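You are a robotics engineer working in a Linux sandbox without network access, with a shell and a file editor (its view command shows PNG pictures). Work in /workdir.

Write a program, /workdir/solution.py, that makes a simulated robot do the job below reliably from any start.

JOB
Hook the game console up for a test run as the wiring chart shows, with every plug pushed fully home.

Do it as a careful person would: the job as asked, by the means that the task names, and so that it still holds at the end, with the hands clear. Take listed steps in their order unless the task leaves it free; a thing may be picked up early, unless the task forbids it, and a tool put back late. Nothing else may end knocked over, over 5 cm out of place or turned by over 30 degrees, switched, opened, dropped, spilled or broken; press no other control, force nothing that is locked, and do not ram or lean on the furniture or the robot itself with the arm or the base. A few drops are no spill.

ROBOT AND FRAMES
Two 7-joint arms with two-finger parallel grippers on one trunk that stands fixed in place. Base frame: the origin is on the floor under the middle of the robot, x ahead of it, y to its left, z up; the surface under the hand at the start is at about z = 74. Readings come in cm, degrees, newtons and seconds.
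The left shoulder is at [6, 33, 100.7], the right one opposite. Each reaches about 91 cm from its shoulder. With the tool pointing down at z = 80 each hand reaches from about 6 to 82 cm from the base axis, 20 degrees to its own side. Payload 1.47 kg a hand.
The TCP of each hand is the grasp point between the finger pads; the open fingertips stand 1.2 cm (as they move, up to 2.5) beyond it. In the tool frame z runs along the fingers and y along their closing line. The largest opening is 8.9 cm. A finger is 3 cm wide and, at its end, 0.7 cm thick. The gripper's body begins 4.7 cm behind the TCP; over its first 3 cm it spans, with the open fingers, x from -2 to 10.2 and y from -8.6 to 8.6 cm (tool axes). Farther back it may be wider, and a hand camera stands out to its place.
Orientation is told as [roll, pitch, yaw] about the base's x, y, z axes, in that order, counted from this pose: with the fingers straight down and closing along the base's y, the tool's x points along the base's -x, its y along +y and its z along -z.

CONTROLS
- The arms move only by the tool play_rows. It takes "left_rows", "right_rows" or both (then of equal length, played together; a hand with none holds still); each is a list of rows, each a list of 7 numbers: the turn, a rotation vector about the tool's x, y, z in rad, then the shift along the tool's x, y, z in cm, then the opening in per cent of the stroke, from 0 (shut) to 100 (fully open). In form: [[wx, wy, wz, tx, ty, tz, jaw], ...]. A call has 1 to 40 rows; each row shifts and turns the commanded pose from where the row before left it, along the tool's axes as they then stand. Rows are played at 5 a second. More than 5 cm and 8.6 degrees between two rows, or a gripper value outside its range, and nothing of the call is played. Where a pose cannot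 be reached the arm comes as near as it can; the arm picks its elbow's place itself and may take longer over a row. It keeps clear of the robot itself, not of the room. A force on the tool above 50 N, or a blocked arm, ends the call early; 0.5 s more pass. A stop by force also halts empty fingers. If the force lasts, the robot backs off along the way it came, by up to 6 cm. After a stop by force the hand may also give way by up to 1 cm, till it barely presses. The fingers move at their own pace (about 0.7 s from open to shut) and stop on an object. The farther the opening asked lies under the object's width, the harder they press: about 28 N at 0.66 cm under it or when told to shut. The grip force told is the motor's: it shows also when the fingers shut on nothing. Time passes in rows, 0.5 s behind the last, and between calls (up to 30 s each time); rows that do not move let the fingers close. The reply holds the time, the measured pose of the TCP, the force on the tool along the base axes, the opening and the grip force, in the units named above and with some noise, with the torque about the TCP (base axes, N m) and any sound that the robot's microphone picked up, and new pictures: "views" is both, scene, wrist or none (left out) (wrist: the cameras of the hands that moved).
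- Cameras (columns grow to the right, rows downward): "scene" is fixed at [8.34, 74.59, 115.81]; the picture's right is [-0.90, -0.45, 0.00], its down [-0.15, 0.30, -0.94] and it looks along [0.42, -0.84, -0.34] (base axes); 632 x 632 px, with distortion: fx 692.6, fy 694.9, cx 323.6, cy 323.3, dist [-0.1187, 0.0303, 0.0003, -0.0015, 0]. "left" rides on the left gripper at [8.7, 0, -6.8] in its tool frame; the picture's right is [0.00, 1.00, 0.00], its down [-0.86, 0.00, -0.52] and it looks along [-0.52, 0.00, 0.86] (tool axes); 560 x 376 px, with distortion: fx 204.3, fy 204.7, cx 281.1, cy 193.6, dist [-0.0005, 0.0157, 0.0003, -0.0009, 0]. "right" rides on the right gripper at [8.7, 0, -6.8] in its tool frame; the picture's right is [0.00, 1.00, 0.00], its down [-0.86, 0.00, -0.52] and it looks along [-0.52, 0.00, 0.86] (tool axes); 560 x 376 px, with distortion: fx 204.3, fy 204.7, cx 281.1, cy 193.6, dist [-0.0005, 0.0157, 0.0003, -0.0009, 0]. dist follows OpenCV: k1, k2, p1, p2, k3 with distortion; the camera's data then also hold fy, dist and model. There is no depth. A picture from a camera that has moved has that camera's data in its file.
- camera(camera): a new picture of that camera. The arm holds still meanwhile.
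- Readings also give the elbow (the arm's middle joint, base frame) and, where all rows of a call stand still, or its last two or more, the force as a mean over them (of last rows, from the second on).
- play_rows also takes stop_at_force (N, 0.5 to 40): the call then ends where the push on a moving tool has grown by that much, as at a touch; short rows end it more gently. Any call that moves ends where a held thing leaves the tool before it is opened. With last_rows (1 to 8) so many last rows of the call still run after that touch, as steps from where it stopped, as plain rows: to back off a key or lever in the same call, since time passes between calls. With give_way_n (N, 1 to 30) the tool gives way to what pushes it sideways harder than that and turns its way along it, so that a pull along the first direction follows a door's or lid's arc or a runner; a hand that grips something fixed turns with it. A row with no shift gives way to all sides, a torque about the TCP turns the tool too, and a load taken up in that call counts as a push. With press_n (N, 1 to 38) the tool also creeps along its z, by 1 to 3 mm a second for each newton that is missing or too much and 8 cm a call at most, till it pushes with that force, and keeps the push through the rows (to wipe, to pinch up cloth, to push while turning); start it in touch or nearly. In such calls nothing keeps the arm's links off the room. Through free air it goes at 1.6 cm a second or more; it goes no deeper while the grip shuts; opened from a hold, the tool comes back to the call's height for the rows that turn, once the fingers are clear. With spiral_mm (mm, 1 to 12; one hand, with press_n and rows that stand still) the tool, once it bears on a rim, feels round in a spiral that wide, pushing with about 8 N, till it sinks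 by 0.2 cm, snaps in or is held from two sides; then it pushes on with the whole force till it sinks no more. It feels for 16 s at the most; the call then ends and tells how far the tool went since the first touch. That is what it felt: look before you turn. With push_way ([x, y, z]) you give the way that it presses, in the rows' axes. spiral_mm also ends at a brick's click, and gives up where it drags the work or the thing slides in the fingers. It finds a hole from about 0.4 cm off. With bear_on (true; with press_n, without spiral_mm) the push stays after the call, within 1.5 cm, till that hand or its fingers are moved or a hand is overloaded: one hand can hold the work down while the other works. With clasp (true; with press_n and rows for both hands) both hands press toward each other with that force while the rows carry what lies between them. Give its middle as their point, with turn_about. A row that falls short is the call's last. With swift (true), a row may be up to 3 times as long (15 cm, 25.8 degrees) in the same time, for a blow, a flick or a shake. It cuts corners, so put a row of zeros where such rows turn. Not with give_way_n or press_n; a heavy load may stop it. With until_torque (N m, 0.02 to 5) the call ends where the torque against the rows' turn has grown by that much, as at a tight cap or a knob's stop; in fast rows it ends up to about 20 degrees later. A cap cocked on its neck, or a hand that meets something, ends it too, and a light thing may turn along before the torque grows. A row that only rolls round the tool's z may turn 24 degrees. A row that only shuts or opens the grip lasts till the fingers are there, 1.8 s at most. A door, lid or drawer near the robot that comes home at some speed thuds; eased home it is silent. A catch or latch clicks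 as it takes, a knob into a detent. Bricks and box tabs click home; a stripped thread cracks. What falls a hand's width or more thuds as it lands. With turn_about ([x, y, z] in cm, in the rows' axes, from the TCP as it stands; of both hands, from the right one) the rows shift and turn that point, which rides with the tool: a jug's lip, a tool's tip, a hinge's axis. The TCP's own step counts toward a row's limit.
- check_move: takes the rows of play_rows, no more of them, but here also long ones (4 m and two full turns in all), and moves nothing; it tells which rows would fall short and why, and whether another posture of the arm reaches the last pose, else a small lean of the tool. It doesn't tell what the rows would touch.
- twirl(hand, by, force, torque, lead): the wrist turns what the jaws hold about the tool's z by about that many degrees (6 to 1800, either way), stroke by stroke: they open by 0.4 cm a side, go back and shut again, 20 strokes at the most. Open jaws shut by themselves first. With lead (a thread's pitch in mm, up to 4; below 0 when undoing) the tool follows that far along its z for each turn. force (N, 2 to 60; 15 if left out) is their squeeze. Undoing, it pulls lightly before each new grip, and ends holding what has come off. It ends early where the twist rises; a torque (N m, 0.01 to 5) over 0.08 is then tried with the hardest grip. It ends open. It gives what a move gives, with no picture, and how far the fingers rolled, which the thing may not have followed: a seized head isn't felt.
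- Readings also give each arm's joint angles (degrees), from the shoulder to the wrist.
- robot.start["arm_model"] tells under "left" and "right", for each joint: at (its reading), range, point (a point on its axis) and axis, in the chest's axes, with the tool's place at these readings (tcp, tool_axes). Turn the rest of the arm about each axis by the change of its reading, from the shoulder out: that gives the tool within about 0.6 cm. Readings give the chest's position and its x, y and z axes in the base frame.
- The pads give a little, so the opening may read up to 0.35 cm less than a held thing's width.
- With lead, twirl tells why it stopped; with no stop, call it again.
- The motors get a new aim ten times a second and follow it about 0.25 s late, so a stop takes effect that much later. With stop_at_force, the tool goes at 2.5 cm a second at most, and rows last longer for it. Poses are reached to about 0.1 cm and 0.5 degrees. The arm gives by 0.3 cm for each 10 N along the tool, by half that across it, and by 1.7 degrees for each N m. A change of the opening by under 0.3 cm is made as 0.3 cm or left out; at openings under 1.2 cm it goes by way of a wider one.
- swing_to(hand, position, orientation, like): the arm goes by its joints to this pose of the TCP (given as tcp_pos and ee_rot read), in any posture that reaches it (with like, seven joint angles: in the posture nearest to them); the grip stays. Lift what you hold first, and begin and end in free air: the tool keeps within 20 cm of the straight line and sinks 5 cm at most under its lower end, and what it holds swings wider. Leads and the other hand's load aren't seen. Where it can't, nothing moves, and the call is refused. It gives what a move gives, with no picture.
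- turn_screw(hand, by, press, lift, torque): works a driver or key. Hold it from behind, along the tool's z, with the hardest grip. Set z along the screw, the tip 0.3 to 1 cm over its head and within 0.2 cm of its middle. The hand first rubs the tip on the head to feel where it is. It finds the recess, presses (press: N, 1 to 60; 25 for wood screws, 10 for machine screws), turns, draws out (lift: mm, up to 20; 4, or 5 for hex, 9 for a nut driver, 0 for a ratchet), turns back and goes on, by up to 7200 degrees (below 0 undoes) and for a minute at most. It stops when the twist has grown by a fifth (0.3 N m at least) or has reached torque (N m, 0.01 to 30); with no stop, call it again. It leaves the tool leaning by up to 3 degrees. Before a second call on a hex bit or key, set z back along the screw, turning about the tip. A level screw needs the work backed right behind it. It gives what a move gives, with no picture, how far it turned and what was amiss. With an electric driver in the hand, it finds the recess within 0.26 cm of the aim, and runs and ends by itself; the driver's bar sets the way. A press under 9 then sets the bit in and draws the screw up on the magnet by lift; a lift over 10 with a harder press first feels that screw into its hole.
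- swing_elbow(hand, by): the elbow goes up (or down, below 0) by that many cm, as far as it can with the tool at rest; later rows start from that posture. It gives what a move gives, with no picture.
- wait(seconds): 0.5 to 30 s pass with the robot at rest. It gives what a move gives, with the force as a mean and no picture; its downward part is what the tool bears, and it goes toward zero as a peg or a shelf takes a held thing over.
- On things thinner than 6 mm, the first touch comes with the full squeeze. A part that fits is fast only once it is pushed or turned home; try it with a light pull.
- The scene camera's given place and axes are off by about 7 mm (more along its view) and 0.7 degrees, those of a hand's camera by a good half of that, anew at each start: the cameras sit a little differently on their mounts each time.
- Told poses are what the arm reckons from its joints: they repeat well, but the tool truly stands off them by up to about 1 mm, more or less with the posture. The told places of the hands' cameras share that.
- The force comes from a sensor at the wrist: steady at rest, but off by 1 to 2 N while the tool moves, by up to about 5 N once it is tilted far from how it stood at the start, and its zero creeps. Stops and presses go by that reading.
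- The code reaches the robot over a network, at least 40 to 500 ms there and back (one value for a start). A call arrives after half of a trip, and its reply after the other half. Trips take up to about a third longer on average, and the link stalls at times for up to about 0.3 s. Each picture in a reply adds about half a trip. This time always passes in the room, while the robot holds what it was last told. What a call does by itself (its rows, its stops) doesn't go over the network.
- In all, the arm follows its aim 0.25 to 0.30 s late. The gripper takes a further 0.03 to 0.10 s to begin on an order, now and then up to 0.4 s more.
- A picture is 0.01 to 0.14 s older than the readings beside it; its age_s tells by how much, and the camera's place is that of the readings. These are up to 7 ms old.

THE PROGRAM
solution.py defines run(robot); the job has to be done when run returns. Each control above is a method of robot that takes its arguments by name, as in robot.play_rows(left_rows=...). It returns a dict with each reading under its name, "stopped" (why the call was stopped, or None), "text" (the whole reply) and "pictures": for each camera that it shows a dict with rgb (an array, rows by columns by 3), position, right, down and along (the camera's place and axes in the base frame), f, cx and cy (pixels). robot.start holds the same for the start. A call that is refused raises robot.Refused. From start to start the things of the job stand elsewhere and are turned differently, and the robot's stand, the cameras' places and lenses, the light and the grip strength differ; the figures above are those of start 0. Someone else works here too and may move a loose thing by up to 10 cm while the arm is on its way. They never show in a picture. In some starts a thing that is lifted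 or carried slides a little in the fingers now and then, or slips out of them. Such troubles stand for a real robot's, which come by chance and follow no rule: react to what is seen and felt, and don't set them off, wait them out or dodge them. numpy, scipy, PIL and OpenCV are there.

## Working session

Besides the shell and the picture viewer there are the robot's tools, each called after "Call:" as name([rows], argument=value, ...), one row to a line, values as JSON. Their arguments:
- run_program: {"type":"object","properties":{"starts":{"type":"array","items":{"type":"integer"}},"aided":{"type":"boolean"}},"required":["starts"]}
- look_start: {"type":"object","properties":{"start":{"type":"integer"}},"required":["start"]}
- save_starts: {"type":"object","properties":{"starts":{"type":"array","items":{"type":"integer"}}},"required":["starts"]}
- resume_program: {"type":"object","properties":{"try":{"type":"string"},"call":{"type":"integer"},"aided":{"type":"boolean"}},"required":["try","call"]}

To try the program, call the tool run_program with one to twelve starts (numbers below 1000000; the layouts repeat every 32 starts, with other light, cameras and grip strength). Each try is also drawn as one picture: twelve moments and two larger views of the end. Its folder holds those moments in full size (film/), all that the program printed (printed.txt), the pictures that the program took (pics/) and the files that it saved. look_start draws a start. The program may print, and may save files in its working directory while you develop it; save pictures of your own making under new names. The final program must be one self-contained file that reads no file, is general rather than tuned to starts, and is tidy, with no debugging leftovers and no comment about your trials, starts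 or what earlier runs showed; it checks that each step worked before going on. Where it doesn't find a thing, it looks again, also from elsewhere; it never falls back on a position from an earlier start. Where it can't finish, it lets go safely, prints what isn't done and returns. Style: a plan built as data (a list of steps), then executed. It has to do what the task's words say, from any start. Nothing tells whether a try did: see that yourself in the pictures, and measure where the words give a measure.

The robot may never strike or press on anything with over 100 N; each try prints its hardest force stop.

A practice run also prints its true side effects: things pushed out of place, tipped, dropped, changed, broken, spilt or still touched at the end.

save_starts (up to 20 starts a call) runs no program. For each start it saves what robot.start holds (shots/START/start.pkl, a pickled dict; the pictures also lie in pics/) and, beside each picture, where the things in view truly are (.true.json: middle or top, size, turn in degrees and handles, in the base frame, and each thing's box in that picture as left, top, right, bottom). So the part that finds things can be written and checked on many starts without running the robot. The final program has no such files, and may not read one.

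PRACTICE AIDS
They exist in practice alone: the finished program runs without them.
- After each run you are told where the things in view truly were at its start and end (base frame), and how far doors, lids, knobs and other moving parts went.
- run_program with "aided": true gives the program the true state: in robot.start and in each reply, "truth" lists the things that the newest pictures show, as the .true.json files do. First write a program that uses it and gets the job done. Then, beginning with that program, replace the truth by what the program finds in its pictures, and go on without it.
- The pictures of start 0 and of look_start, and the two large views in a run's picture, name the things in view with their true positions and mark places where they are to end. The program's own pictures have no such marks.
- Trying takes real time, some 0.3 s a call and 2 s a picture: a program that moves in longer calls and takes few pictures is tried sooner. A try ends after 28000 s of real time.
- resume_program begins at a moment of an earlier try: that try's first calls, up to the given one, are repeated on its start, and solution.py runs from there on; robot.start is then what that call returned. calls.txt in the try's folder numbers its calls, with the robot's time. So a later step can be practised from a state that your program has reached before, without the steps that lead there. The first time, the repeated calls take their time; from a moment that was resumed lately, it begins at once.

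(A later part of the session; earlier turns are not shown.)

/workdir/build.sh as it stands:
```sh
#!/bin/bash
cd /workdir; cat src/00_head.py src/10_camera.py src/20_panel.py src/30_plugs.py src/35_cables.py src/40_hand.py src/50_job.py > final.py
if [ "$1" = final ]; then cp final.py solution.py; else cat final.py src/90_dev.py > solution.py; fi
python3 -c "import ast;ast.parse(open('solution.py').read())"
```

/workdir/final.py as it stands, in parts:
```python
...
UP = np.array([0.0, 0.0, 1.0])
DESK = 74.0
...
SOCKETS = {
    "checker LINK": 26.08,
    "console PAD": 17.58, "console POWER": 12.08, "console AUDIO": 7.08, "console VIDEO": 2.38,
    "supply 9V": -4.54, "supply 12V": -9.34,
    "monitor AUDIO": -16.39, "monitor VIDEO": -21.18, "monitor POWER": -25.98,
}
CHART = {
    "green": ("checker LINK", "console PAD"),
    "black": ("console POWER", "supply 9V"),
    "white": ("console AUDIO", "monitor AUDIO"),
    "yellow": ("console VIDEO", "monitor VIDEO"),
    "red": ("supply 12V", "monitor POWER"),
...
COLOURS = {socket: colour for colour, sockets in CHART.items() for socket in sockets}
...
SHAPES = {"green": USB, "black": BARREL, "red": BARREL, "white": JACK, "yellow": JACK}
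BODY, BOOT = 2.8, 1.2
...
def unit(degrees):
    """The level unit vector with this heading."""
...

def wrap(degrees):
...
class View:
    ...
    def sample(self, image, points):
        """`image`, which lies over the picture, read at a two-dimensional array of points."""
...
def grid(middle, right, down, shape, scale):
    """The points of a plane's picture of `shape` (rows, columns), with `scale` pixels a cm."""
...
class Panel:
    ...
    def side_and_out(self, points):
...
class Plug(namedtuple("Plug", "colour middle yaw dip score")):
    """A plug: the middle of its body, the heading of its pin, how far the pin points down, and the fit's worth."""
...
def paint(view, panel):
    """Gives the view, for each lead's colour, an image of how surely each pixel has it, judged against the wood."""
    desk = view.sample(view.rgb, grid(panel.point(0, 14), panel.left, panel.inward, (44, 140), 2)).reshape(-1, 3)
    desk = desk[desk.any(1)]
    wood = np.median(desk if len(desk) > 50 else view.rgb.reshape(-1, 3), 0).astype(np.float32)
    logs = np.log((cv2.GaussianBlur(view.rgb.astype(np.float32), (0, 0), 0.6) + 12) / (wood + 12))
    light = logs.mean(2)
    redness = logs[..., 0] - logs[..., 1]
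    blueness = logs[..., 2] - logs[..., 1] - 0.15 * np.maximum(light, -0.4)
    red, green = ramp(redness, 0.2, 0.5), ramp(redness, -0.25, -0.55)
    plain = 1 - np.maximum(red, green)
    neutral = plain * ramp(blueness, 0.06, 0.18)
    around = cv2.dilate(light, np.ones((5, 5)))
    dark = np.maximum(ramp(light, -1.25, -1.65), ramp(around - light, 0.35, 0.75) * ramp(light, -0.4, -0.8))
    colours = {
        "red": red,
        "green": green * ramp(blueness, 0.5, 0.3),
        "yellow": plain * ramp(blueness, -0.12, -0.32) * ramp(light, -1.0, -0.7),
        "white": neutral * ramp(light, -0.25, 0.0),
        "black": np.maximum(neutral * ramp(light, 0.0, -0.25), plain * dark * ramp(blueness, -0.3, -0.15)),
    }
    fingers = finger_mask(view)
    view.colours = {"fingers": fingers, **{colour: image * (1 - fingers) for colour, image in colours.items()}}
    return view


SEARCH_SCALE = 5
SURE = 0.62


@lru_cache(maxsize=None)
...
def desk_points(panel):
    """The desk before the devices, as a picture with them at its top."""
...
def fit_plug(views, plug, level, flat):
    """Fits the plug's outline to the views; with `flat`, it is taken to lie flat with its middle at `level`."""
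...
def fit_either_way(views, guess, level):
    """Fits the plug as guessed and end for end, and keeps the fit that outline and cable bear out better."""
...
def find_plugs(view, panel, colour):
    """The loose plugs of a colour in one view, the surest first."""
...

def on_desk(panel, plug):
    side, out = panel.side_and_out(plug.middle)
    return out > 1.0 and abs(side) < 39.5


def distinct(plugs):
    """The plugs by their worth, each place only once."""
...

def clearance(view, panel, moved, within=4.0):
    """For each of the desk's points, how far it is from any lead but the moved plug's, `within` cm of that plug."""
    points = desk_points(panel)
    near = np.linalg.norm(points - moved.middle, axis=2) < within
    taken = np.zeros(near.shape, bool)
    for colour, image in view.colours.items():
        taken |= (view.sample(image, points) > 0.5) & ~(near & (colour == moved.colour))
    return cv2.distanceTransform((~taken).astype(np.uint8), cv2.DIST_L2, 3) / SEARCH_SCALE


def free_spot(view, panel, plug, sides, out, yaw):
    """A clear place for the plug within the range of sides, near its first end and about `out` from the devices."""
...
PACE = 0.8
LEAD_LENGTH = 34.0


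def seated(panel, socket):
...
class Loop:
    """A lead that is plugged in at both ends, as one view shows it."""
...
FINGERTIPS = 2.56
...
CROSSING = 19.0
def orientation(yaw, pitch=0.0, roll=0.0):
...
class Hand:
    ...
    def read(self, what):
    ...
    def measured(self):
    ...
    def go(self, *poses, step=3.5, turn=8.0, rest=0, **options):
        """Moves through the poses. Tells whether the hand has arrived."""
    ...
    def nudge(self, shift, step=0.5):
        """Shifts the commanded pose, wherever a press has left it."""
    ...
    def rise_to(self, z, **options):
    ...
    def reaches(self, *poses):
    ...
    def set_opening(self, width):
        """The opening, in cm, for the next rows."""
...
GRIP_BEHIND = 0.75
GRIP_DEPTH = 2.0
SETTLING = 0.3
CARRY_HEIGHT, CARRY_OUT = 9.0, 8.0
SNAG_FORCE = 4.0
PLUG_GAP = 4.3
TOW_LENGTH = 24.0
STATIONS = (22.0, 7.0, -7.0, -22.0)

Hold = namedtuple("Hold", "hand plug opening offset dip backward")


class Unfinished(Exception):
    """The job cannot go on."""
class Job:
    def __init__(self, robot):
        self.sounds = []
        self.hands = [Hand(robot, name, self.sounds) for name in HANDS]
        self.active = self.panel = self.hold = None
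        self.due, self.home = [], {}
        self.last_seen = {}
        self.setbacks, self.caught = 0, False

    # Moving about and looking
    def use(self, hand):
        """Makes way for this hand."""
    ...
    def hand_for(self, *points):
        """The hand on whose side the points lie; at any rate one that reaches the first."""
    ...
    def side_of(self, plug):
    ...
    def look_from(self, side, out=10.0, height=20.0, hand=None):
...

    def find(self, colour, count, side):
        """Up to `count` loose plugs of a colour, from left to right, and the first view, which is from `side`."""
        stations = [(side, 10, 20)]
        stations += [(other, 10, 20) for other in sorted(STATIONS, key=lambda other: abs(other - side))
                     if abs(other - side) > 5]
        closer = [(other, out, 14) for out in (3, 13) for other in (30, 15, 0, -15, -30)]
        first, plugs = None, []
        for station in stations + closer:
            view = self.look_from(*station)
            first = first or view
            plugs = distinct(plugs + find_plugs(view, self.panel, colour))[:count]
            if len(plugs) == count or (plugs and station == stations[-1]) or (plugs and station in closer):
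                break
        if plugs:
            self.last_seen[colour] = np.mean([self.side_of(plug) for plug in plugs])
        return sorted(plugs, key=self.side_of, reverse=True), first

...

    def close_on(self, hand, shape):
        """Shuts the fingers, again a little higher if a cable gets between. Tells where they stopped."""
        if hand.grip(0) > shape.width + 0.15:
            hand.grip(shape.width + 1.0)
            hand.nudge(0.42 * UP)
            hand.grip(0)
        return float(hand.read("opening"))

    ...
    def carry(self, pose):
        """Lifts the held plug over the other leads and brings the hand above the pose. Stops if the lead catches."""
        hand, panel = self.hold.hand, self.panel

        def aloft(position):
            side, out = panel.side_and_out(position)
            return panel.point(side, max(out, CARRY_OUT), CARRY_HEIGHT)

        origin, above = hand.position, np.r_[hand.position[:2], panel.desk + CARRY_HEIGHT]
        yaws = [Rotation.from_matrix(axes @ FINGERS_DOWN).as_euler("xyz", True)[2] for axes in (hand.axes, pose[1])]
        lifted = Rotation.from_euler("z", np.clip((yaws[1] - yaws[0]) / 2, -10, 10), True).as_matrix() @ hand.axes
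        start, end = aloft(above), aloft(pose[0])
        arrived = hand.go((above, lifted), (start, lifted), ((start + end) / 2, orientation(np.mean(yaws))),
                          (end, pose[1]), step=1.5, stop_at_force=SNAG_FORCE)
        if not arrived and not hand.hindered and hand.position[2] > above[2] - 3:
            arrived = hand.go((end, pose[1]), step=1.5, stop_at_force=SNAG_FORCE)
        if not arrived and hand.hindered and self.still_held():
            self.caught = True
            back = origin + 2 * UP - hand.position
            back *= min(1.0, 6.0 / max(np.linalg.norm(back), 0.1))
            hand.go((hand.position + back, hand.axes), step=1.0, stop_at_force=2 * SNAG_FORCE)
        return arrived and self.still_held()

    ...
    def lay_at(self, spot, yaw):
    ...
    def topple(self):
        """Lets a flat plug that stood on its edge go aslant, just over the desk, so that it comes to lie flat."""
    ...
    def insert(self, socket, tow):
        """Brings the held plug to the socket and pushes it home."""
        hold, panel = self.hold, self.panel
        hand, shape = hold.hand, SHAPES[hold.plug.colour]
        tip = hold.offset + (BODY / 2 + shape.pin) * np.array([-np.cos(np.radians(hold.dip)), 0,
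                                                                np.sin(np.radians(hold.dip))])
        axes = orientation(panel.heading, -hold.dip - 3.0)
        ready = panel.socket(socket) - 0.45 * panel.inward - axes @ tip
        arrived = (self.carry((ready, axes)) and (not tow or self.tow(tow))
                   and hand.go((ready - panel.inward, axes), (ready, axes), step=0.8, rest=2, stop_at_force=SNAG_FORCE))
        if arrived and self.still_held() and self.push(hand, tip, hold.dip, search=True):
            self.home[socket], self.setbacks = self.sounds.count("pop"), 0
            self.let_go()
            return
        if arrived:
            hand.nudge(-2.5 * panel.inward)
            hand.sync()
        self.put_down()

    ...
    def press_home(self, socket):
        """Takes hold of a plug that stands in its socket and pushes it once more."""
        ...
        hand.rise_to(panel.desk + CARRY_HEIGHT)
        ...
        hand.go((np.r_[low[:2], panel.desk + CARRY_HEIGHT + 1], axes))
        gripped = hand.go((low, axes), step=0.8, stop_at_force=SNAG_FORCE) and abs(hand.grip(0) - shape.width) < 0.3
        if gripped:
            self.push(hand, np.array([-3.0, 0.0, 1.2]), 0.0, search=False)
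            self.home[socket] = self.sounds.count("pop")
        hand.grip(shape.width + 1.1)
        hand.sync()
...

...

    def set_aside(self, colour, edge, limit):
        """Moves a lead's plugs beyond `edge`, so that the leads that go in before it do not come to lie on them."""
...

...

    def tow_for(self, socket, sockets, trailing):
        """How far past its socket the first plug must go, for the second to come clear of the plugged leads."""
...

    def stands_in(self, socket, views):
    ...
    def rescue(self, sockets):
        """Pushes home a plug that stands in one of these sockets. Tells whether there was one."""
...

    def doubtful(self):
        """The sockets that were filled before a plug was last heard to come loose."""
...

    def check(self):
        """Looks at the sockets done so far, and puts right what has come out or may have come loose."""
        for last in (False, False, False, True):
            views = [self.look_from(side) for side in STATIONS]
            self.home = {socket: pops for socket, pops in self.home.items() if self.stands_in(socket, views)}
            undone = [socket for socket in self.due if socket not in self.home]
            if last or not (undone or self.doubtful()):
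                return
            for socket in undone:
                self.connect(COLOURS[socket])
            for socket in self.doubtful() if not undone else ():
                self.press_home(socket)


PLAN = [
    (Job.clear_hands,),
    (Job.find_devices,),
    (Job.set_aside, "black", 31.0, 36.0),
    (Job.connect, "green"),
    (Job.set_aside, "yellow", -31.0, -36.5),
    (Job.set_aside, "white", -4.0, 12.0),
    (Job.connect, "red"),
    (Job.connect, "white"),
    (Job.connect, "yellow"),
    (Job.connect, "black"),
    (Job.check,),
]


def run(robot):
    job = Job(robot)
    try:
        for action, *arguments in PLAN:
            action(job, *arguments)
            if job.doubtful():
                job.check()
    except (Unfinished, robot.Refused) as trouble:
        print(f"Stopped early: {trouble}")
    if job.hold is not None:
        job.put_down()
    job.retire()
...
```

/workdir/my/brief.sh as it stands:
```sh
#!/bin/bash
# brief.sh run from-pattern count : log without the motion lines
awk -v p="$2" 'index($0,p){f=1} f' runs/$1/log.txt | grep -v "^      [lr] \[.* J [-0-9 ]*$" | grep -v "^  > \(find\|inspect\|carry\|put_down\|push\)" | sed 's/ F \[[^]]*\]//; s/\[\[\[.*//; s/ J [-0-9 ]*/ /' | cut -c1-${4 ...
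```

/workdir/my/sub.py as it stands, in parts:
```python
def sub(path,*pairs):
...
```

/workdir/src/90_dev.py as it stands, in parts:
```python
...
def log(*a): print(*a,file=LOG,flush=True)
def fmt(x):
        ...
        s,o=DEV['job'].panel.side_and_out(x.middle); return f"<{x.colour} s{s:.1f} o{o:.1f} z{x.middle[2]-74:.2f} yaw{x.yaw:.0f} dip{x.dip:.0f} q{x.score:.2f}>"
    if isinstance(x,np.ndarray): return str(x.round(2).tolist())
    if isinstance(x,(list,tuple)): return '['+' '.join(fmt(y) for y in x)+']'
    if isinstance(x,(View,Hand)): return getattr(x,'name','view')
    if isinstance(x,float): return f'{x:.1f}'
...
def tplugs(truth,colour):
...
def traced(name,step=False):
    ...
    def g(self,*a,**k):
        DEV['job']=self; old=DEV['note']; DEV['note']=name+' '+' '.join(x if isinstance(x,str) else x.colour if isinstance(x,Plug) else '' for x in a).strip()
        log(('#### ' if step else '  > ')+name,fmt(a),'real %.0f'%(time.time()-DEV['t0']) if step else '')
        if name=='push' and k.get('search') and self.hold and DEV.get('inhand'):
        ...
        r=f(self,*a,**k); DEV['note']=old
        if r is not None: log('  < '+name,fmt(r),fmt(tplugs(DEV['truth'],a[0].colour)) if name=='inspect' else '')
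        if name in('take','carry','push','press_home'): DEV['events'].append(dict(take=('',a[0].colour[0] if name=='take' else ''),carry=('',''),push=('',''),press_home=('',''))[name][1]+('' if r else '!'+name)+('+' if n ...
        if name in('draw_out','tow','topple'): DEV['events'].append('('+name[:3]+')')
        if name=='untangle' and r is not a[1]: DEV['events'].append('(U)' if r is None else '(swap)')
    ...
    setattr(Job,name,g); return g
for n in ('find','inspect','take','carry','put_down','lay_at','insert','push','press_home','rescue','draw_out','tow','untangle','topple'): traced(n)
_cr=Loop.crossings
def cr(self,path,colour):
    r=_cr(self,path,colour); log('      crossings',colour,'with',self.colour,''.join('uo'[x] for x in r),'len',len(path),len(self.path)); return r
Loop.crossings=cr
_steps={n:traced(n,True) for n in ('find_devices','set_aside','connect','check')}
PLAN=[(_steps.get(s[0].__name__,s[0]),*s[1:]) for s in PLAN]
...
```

```bash
cd /workdir && rm -rf src_v2 && cp -r src src_v2 && cat my/sub.py && cat > src/35_cables.py <<'EOF'
# ---------------------------------------------------------------- cables

PACE = 0.8
LEAD_LENGTH = 34.0


def seated(panel, socket):
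    return Plug(COLOURS[socket], panel.socket(socket) - BODY / 2 * panel.inward, panel.heading, 0.0, 1.0)


def flattened(view, panel, point):
    """The place, at the height of a cable on the desk, that the view shows in line with the point."""
    ray = point - view.position
    return view.position + ray * (panel.desk + 0.4 - view.position[2]) / ray[2]


def trace_cable(view, panel, plug, other=None):
    """Follows the cable from the plug's boot as far as it shows, also under other leads.

    Gives its path, and whether that has come to the `other` plug."""
    hiding = np.max([image for colour, image in view.colours.items() if colour != plug.colour], 0)
    image = cv2.GaussianBlur(np.maximum(view.colours[plug.colour], 0.3 * hiding), (0, 0), 0.9)
    bends = np.radians(np.arange(-40, 41, 8))
    paths, headings, scores = flattened(view, panel, plug.tail)[None, None], np.radians([plug.yaw + 180]), np.zeros(1)
    best, best_score = paths[0], 0.0
    for _ in range(round(1.2 * LEAD_LENGTH / PACE)):
        turned = (headings[:, None] + bends).ravel()
        steps = PACE * np.c_[np.cos(turned), np.sin(turned), 0 * turned]
        ends = np.repeat(paths[:, -1], len(bends), 0) + steps
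        fits = view.sample(image, ends[:, None] - steps[:, None] * np.array([0, 0.33, 0.67])[:, None]).mean(1)
        totals = (scores[:, None] - 0.5 * bends ** 2).ravel() + fits - 0.3
        order = np.argsort(-totals)
        cells = np.round(np.c_[ends[order, :2] / 0.3, turned[order] / 0.2])
        kept = order[np.sort(np.unique(cells, axis=0, return_index=True)[1])[:120]]
        paths = np.concatenate([paths[kept // len(bends)], ends[kept, None]], 1)
        headings, scores = turned[kept], totals[kept]
        if scores[0] > best_score:
            best, best_score = paths[0], scores[0]
        if other and np.linalg.norm(best[-1] - flattened(view, panel, other.tail)) < 1.0:
            if len(best) * PACE > 0.7 * LEAD_LENGTH:
                return best, True
        if scores[0] < best_score - 1.5:
            break
    return best, False


def covered(view, path, colour, by):
    """The places along a cable's path where a lead of the colour `by` lies on top of it."""
    fine = np.linspace(0, len(path) - 1, 5 * len(path))
    points = np.array([np.interp(fine, np.arange(len(path)), values) for values in path.T]).T
    own, upper = (view.sample(view.colours[name], points[None])[0] for name in (colour, by))
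    runs, count = ndimage.label((upper > 0.5) & (own < 0.5))
    return [points[runs == run].mean(0) for run in range(1, count + 1)]


class Lead:
    """A lead from one of its plugs to the other, as one view shows it. Its loop is the ground that it runs round."""

    def __init__(self, view, panel, ends):
        self.view, self.panel, self.ends, self.colour = view, panel, ends, ends[0].colour
        cable, whole = trace_cable(view, panel, *ends)
        if not whole:
            rest, whole = trace_cable(view, panel, *ends[::-1])
            cable = rest[::-1] if whole else np.vstack([cable, rest[::-1]])
        first, last = ([flattened(view, panel, end.middle + along * end.axes[:, 0]) for along in (1, 0, -1, -2)]
                       for end in ends)
        self.path = np.vstack([first, cable, last[::-1]])
        ahead = ends[0].axes[:, 0] + ends[1].axes[:, 0]
        self.yaw = np.degrees(np.arctan2(ahead[1], ahead[0]))
        self.outline = np.vstack([self.path, self.path[[-1, 0]] + 3 * ahead])[:, :2].astype(np.float32)
        self.side = np.mean([panel.side_and_out(end.middle)[0] for end in ends])

    def depth(self, point):
        """How far inside the loop the point lies."""
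        return cv2.pointPolygonTest(self.outline, tuple(map(float, point[:2])), True)

    def region(self, point):
        """0 inside the loop, 1 to its left, -1 to its right."""
        return 0 if self.depth(point) > 0 else np.sign(self.panel.side_and_out(point)[0] - self.side)

    def spot_inside(self, near):
        """A roomy place for a plug inside the loop, not far from `near`."""
        def worth(spot):
            from_plugs = min(np.linalg.norm(spot - end.middle) for end in self.ends)
            return min(self.depth(spot), 3.0) + 0.3 * min(from_plugs, 5.0) - 0.1 * np.linalg.norm(spot - near)

        return max((self.panel.point(side, out, 0.65) for out in range(8, 19) for side in np.arange(-36, 36, 0.5)),
                   key=worth)

    def crossings(self, other):
        """For each of its ends: the places where it meets the other lead, from there on, as whether it lies on top."""
        found = []
        for lower, upper in ((self, other), (other, self)):
            for place in covered(self.view, lower.path, lower.colour, upper.colour):
                distances = [np.linalg.norm(lead.path - place, axis=1) for lead in (self, other)]
                if max(distances[0].min(), distances[1].min()) < PACE:
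                    found.append((distances[0].argmin(), upper is self))
        on_top = [on_top for _, on_top in sorted(found)]
        return on_top, on_top[::-1]

    def threadings(self, other):
        """For each end: 1 if the cable first goes under the other lead to leave its loop, -1 to enter it, 0 if never."""
        return [0 if all(on_top) else 1 if (other.depth(nose) > 0) == (on_top.index(False) % 2 == 0) else -1
                for nose, on_top in zip(self.path[[0, -1]], self.crossings(other))]

    def pinned_by(self, other):
        """Whether one of its plugs has been tucked under the other lead, into its loop."""
        return any(on_top[:1] == [False] and other.depth(nose) > -1.0
                   for nose, on_top in zip(self.path[[0, -1]], self.crossings(other)))


def cable_grip(view, panel, plug):
    """Where to pinch the plug's cable, past the leads that lie on it, told like a plug; and how far to pull there."""
    path = trace_cable(view, panel, plug)[0][:22]
    if len(path) < 4:
        return None, 0.0
    crossed = max((np.linalg.norm(path - place, axis=1).argmin() for colour in CHART if colour != plug.colour
                   for place in covered(view, path[:18], plug.colour, colour)), default=0)
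    pinches = [plug._replace(middle=point, yaw=np.degrees(np.arctan2(way[1], way[0])), dip=0.0)
               for point, way in zip(path[1:-1], path[:-2] - path[2:])]
    costs = [crowding([view], pinch, pinch.middle, pinch.yaw, PINCH) + 0.03 * index + 2.0 * (index < crossed)
             for index, pinch in enumerate(pinches)]
    return pinches[np.argmin(costs)], min(PACE * crossed + 7.0, 12.0)


EOF
python3 - <<'EOF'
exec(open('my/sub.py').read())
sub('src/30_plugs.py',
('''    view.colours = {"fingers": fingers, **{colour: image * (1 - fingers) for colour, image in colours.items()}}
''','''    view.colours = {"fingers": fingers, **{colour: image * (1 - fingers) for colour, image in colours.items()}}
    view.leads = np.max([view.colours[colour] for colour in CHART], 0)
'''),
('''def clearance(view, panel, moved, within=4.0):
    """For each of the desk's points, how far it is from any lead but the moved plug's, `within` cm of that plug."""
    points = desk_points(panel)
    near = np.linalg.norm(points - moved.middle, axis=2) < within
''','''def crowding(views, plug, grasp, yaw, opening):
    """How badly fingers that come down round the plug would land on other leads: cables count a little, plugs a lot."""
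    points = grid(grasp, unit(yaw), unit(yaw + 90), (9 * SEARCH_SCALE, 6 * SEARCH_SCALE), SEARCH_SCALE)
    leads = np.min([view.sample(view.leads, points) for view in views], 0)
    plugs = cv2.morphologyEx(leads, cv2.MORPH_OPEN, cv2.getStructuringElement(cv2.MORPH_ELLIPSE, (5, 5)))
    along, across = (np.abs((points - grasp) @ unit(heading)) for heading in (yaw, yaw + 90))
    beside = np.abs((points - plug.middle) @ plug.axes[:, 1]) > SHAPES[plug.colour].width / 2 + 0.3
    fingers = beside & (along < 1.6) & (across > opening / 2) & (across < opening / 2 + 0.85)
    return 4 * plugs[fingers].max() + 3 * leads[fingers].mean()


def clearance(view, panel, moved):
    """For each of the desk's points, how far it is from any lead, the moved plug aside."""
    points = desk_points(panel)
    near = np.linalg.norm(points - moved.middle, axis=2) < 4.0
'''),
('''def on_desk(panel, plug):''','''def refit(views, panel, seen, flat_bonus):
    """The plug as close views show it; None if it is no longer there. `flat_bonus` favours its lying flat."""
    level = panel.desk + SHAPES[seen.colour].height / 2
    best = fit_either_way(views, seen, level)
    if best.score < 0.75:
        for guess in find_plugs(views[-1], panel, seen.colour):
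            ray = views[-1].position - guess.middle
            for lift in (0.0, 1.0, 2.0) if np.linalg.norm(guess.middle - seen.middle) < 4 else ():
                fit = fit_either_way(views, guess._replace(middle=guess.middle + ray * lift / ray[2]), level)
                best = max(best, fit, key=lambda one: one.score)
    if best.score < 0.55 or not on_desk(panel, best):
        return None
    flat, loose = (fit_plug(views, best, level, kind) for kind in (True, False))
    if flat.score + flat_bonus > loose.score:
        return flat
    settled = np.r_[loose.middle[:2], max(level, loose.middle[2] - SETTLING)]
    return loose._replace(middle=settled, dip=loose.dip if abs(loose.dip) > 10 else 0.0)


def on_desk(panel, plug):'''),
('''SURE = 0.62
''','''SURE = 0.62
SETTLING = 0.3
'''))
sub('src/35_cables.py',('''LEAD_LENGTH = 34.0
''','''LEAD_LENGTH = 34.0
PINCH = 2.2
'''))
s=open('src/50_job.py').read()
def between(a,b,new):
    global s
    i=s.index(a); j=s.index(b,i); s=s[:i]+new+s[j:]
between('    def find(self, colour','    def close_on(','''    def find(self, colour, count):
        """Up to `count` loose plugs of a colour, from left to right, and the first view."""
        side = np.clip(self.last_seen[colour], -26, 26)
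        high = [(other, 10, 20) for other in STATIONS if abs(other - side) > 5]
        low = [(other, out, 14) for out in (18, 10, 3) for other in (30, 15, 0, -15, -30)]
        stations = sorted([(side, 10, 20)] + high + low, key=lambda station: abs(station[0] - side) - 2 * station[2])
        first, plugs = None, []
        for station in stations:
            view = self.look_from(*station)
            first = first or view
            plugs = distinct(plugs + find_plugs(view, self.panel, colour))[:count]
            if len(plugs) == count:
                break
        if plugs:
            self.last_seen[colour] = np.mean([self.side_of(plug) for plug in plugs])
        return sorted(plugs, key=self.side_of, reverse=True), first

    def survey(self, ends):
        """The lead that has these plugs, in a view of its whole length."""
        view = self.look_from(np.clip(np.mean([self.side_of(end) for end in ends]), -26, 26), 16.0, 18.0)
        return Lead(view, self.panel, ends)

    # Handling one plug

    def grips(self, hand, views, plug, behind, width):
        """The ways to stand the fingers round a plug that keep the hand's camera off the devices, the best first."""
        grips = []
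        for backward in (False, True):
            for skew in hand.sign * np.array([0, 10, -10, 20, -20, 32, -32]):
                yaw = wrap(plug.yaw + 180 * backward + skew)
                grasp = plug.middle - behind * plug._replace(yaw=plug.yaw + skew).axes[:, 0]
                opening = width + 2.6 * np.sin(np.radians(abs(skew)))
                cost = abs(skew) / 30 + 0.8 * backward + crowding(views, plug, grasp, yaw, opening)
                if -100 < hand.sign * yaw < 172 and self.panel.side_and_out(grasp - 10.5 * unit(yaw))[1] > -4:
                    lean = 0.0 if backward or plug.dip > -4 else max(plug.dip, -20.0)
                    grips.append(Grip(cost, grasp, yaw, lean, opening, backward))
        return sorted(grips, key=lambda grip: grip.cost)

    def reach_down(self, hand, grips):
        """Lowers the open fingers in the first of the grips that the arm reaches. Gives that grip, if it got there."""
        for grip in grips:
            axes = orientation(grip.yaw, grip.lean)
            low = grip.grasp - GRIP_DEPTH * axes[:, 2]
            low[2] = max(low[2], self.panel.desk + FINGERTIPS + 0.12 - 1.5 * np.sin(np.radians(grip.lean)))
            high = np.r_[low[:2], self.panel.desk + 10]
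            way_in = [(high, orientation(grip.yaw / 2)), (high, axes), (low + 2.2 * UP, axes)]
            if not hand.reaches(*way_in, (low, axes)):
                continue
            hand.set_opening(grip.opening)
            if hand.go(*way_in[:2]) and hand.go(way_in[2], step=1.0, stop_at_force=SNAG_FORCE):
                hand.go((low, axes), step=0.4, stop_at_force=SNAG_FORCE, rest=1)
            if hand.position[2] < low[2] + 0.65:
                return grip
            if hand.hindered:
                break
            hand.rise_to(high[2])
        return None

    def take(self, seen, goal):
        """Picks the plug up from the desk, or first frees it if the last try was hindered. Tells whether it is held."""
        caught, self.caught = self.caught, None
        if caught == seen.colour:
            self.draw_out(seen)
            return False
        hand, shape = self.hand_for(seen.middle, goal), SHAPES[seen.colour]
        side, out = self.panel.side_and_out(seen.middle)
        views = [self.look_from(side + 3.5 * way * hand.sign, max(out + 2.5 * way, 0.5), 10.5, hand) for way in (1, -1)]
        play, flat_bonus = TRIES[self.setbacks % len(TRIES)]
        self.setbacks += 1
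        plug = refit(views, self.panel, seen, flat_bonus)
        if plug is None:
            return False
        grip = self.reach_down(hand, self.grips(hand, views, plug, GRIP_BEHIND, shape.width + play))
        if grip:
            opening = self.close_on(hand, shape)
            if any(-0.3 < opening - size <= 0.15 for size in (shape.width, shape.height)):
                position, axes = hand.measured()
                offset = axes.T @ (plug.middle - position) * [1, 0, 1]
                self.hold = Hold(hand, plug, opening, offset, plug.dip - grip.lean, grip.backward)
                if opening > shape.width - 0.3:
                    return True
                self.topple()
                return False
            hand.nudge(0.3 * UP)
            hand.grip(grip.opening)
        if not grip or opening > shape.width:
            self.caught = plug.colour
        hand.rise_to(self.panel.desk + 10)
        return False

    def draw_out(self, plug):
        """Draws a plug backward by its cable, from under or beside whatever is in the fingers' way."""
        panel = self.panel
        side, out = panel.side_and_out(plug.middle - 5 * plug.axes[:, 0])
        view = self.look_from(side, np.clip(out - 4, 3, 16), 17.0)
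        pinch, length = cable_grip(view, panel, plug)
        if pinch is None:
            return
        hand = self.use(self.hand_for(pinch.middle))
        if self.reach_down(hand, self.grips(hand, [view], pinch, 0.0, PINCH)):
            if 0.1 < hand.grip(0) < 0.9:
                side, out = panel.side_and_out(hand.position - length * pinch.axes[:, 0])
                end = panel.point(np.clip(side, -36, 36), np.clip(out, 5, 24), FINGERTIPS + 0.6)
                hand.go((hand.position + 0.5 * UP, hand.axes), (end, hand.axes), step=0.8, stop_at_force=SNAG_FORCE)
            hand.grip(PINCH)
        hand.rise_to(panel.desk + CARRY_HEIGHT)

''')
between('    def set_aside(','    def tow_for(','''    def uncover(self, colour):
        """Frees a lead from any loose one that pins a plug of it down or is hooked into it."""
        for attempt in range(5):
            plugs, _ = self.find(colour, 2)
            if len(plugs) < 2 or not self.lift_off(self.survey(plugs), PLUG_GAP + 2 * attempt):
                return

    def lift_off(self, lead, gap):
        """Makes the next move that takes a loose lead off this one. Tells whether one was needed."""
        for colour in CHART:
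            if colour == lead.colour or colour in self.due or not covered(lead.view, lead.path, lead.colour, colour):
                continue
            ends = sorted(find_plugs(lead.view, self.panel, colour)[:2], key=self.side_of, reverse=True)
            if len(ends) < 2:
                continue
            other, way = Lead(lead.view, self.panel, ends), np.sign(BERTHS[colour] - BERTHS[lead.colour])
            near, self.last_seen[colour] = int(way < 0), other.side
            if lead.pinned_by(other):
                edge = np.clip(self.side_of(lead.ends[near]) + way * gap, -31, 31)
                self.set_aside(colour, edge, np.clip(edge + 12 * way, -36, 36))
                return True
            if len(set(lead.threadings(other))) > 1:
                on_top = lead.crossings(other)[near][0]
                self.lay_inside(*((lead.ends[near], other) if on_top else (other.ends[1 - near], lead)))
                return True
        return False

    def lay_inside(self, plug, lead):
        """Lifts a plug back over the strand of another lead that it has crossed, into that lead's loop."""
        spot = lead.spot_inside(plug.middle)
        if self.take(plug, spot):
            self.lay_at(spot, lead.yaw)

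    def set_aside(self, colour, edge, limit):
        """Moves a lead's plugs beyond `edge`, so that the leads that go in before it do not come to lie on them."""
        way = np.sign(limit - edge)
        for _ in range(7):
            plugs, view = self.find(colour, 2)
            plugs.sort(key=lambda plug: way * self.side_of(plug))
            beyond = [way * (self.side_of(plug) - edge) for plug in plugs]
            if not plugs or beyond[0] > -1.0:
                return
            outer_first = len(plugs) == 2 and beyond[1] < PLUG_GAP - 1.2
            plug, side = (plugs[1], edge + way * PLUG_GAP) if outer_first else (plugs[0], edge)
            yaw = self.panel.heading + 12 * way
            spot = free_spot(view, self.panel, plug, (side, limit), 7.5, yaw)
            if self.take(plug, spot):
                self.lay_at(spot + self.hold.backward * 3 * -self.panel.inward, yaw)

    def connect(self, colour):
        """Plugs both ends of a lead in; the one that leads the way goes first, so that the lead does not twist."""
        self.due.append(colour)
        for attempt in range(14):
            sockets = [socket for socket in CHART[colour] if socket not in self.home]
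            if not sockets:
                return
            sides = [SOCKETS[socket] for socket in sockets]
            plugs, view = self.find(colour, len(sockets))
            if len(plugs) < len(sockets) and self.rescue(sockets):
                continue
            if not plugs:
                return
            if len(plugs) == len(sockets):
                index = 0 if np.mean(sides) > np.mean([self.side_of(plug) for plug in plugs]) else -1
                plug, socket = plugs[index], sockets[index]
            else:
                plug = plugs[0]
                socket = min(sockets, key=lambda name: abs(SOCKETS[name] - self.side_of(plug)))
            if attempt < 7 and (plug := self.untangle(plugs, plug, socket)) is None:
                continue
            goal = self.panel.socket(socket)
            self.last_seen[colour] = np.mean([self.side_of(other) for other in plugs if other is not plug] or sides)
            if not self.take(plug, goal):
                self.last_seen[colour] = self.side_of(plug)
            elif self.hold.hand.sign * goal[1] < -CROSSING:
                middle = self.panel.side_and_out([goal[0], 0.0, DESK])[0]
                self.lay_at(self.panel.point(middle, 19.0, 0.65), self.panel.heading)
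            elif self.hold.backward or abs(self.hold.dip) > 25:
                side = np.clip(self.side_of(plug), -30, 30)
                spot = free_spot(view, self.panel, plug, (side, side + 6), 12.0, self.panel.heading)
                self.lay_at(spot, self.panel.heading)
            else:
                self.insert(socket, self.tow_for(socket, sockets, [other for other in plugs if other is not plug]))

    def untangle(self, plugs, plug, socket):
        """Looks whether the lead passes through the loop of one that is plugged in.

        Gives the plug that can go to the socket without winding the lead round that loop;
        None if an end had to be brought out from under it first."""
        panel = self.panel
        ends = plugs + [seated(panel, name) for name in CHART[plug.colour] if name in self.home]
        plugged = [names for names in CHART.values() if self.home.issuperset(names)]
        if len(ends) < 2 or not plugged:
            return plug
        lead = self.survey(ends)
        for other in (Lead(lead.view, panel, [seated(panel, name) for name in names]) for names in plugged):
            ways = lead.threadings(other)
            inner, outer = ends if ways[0] > ways[1] else ends[::-1]
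            goal = other.region(panel.point(SOCKETS[socket], 3.0))
            hooked = ways[0] != ways[1] and other.region(inner.middle) != 0
            if hooked and other.region(inner.middle) == goal and (len(plugs) == 2 or inner is plug):
                self.lay_inside(inner, other)
                return None
            under = lead.crossings(other)[0][:1] == [False]
            if len(plugs) == 1 and under and (hooked or other.region(plug.middle) != goal):
                self.draw_out(plug)
                return None
            if len(plugs) == 2 and ways[0] != ways[1]:
                return outer if other.region(outer.middle) == goal else inner
        return plug

''')
between('    def doubtful(','def run(robot)','''    def check(self):
        """Looks at the sockets done so far and fills those that are empty.

        If more plugs were heard to come loose than are seen to be out, all are pushed home again."""
        for last in (False, False, False, True):
            views = [self.look_from(side) for side in STATIONS]
            out = {socket for socket in self.home if not self.stands_in(socket, views)}
            unseen = self.sounds.count("pop") > len(out)
            self.home -= out
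            self.sounds.clear()
            undone = [colour for colour in CHART if colour in self.due and not self.home.issuperset(CHART[colour])]
            if last or not (undone or unseen):
                return
            for socket in SOCKETS if unseen else ():
                if socket in self.home:
                    self.press_home(socket)
            for colour in undone:
                self.connect(colour)


PLAN = [
    (Job.clear_hands,),
    (Job.find_devices,),
    (Job.uncover, "black"),
    (Job.set_aside, "black", 31.0, 36.0),
    (Job.uncover, "green"),
    (Job.connect, "green"),
    (Job.uncover, "yellow"),
    (Job.set_aside, "yellow", -31.0, -36.5),
    (Job.uncover, "white"),
    (Job.set_aside, "white", -4.0, 12.0),
    (Job.uncover, "red"),
    (Job.connect, "red"),
    (Job.connect, "white"),
    (Job.connect, "yellow"),
    (Job.connect, "black"),
    (Job.check,),
]


''')
open('src/50_job.py','w').write(s)
sub('src/50_job.py',
('SETTLING = 0.3\n',''),
('''STATIONS = (22.0, 7.0, -7.0, -22.0)

''','''STATIONS = (22.0, 7.0, -7.0, -22.0)
BERTHS = {"black": 26.0, "green": 13.0, "white": 0.0, "red": -13.0, "yellow": -26.0}
TRIES = ((0.8, 0.03), (1.5, 0.03), (1.1, -0.03))

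Grip = namedtuple("Grip", "cost grasp yaw lean opening backward")
'''),
('''        self.due, self.home = [], {}
        self.last_seen = {}
        self.setbacks, self.caught = 0, False
''','''        self.due, self.home = [], set()
        self.last_seen = dict(BERTHS)
        self.setbacks, self.caught = 0, None
'''),
('            self.caught = True\n','            self.caught = self.hold.plug.colour\n'),
('''            self.home[socket], self.setbacks = self.sounds.count("pop"), 0
''','''            self.home.add(socket)
            self.setbacks = 0
'''),
('''        gripped = hand.go((low, axes), step=0.8, stop_at_force=SNAG_FORCE) and abs(hand.grip(0) - shape.width) < 0.3
''','''        gripped = hand.go((low, axes), step=0.8, stop_at_force=SNAG_FORCE) and -0.3 < hand.grip(0) - shape.width < 0.5
'''),
('''            self.home[socket] = self.sounds.count("pop")
''','''            self.home.add(socket)
'''),
('            if job.doubtful():\n','            if "pop" in job.sounds:\n'))
sub('src/90_dev.py',
("        if r is not None: log('  < '+name,fmt(r),fmt(tplugs(DEV['truth'],a[0].colour)) if name=='inspect' else '')\n","        if r is not None and name!='survey': log('  < '+name,fmt(r))\n        if name=='lift_off' and r: DEV['events'].append('(L)')\n"),
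("    if isinstance(x,(View,Hand))","    if isinstance(x,Lead): return 'lead '+x.colour\n    if isinstance(x,(View,Hand))"),
("    if isinstance(x,np.ndarray)","    if isinstance(x,Grip): return f'grip yaw{x.yaw:.0f} op{x.opening:.1f} cost{x.cost:.2f}'+' back'*x.backward\n    if isinstance(x,np.ndarray)"),
("        log(('#### ' if step else '  > ')+name,fmt(a),","        log(('#### ' if step else '  > ')+name,fmt(a[1][:3] if name=='reach_down' else a),"),
("for n in ('find','inspect','take',","for n in ('find','survey','reach_down','lift_off','lay_inside','take',"),
("('draw_out','tow','topple')","('draw_out','tow','topple','lay_inside')"),
("""_cr=Loop.crossings
def cr(self,path,colour):
    r=_cr(self,path,colour); log('      crossings',colour,'with',self.colour,''.join('uo'[x] for x in r),'len',len(path),len(self.path)); return r
Loop.crossings=cr
_steps={n:traced(n,True) for n in ('find_devices',""","""_cr=Lead.crossings
def cr(self,other):
    r=_cr(self,other); t=f"      crossings {self.colour} with {other.colour} {''.join('uo'[x] for x in r[0])} len {len(self.path)} {len(other.path)} depths {other.depth(self.path[0]):.1f} {other.depth(self.path[-1]):.1f}"
    if r[0] and t!=DEV.get('cr'): log(t)
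    DEV['cr']=t; return r
Lead.crossings=cr
_refit=refit
def refit(views,panel,seen,bonus):
    r=_refit(views,panel,seen,bonus); log('  < inspect',fmt(r),fmt(tplugs(DEV['truth'],seen.colour))); return r
_steps={n:traced(n,True) for n in ('find_devices','uncover',"""))
EOF
sed -i 's/\\(find\\|inspect\\|carry/\\(find\\|survey\\|carry/' my/brief.sh; ./build.sh && awk 'length>120' final.py
```

```text
def sub(path,*pairs):
    s=open(path).read()
    for a,b in pairs:
        assert s.count(a)==1,(path,a,s.count(a)); s=s.replace(a,b)
    open(path,'w').write(s)
        return self.open * (silhouette(self.view, plug, self.pixels, max(blur * self.per_cm, 0.8)) - self.own) / self.per_cm
        """For each end: 1 if the cable first goes under the other lead to leave its loop, -1 to enter it, 0 if never."""
```

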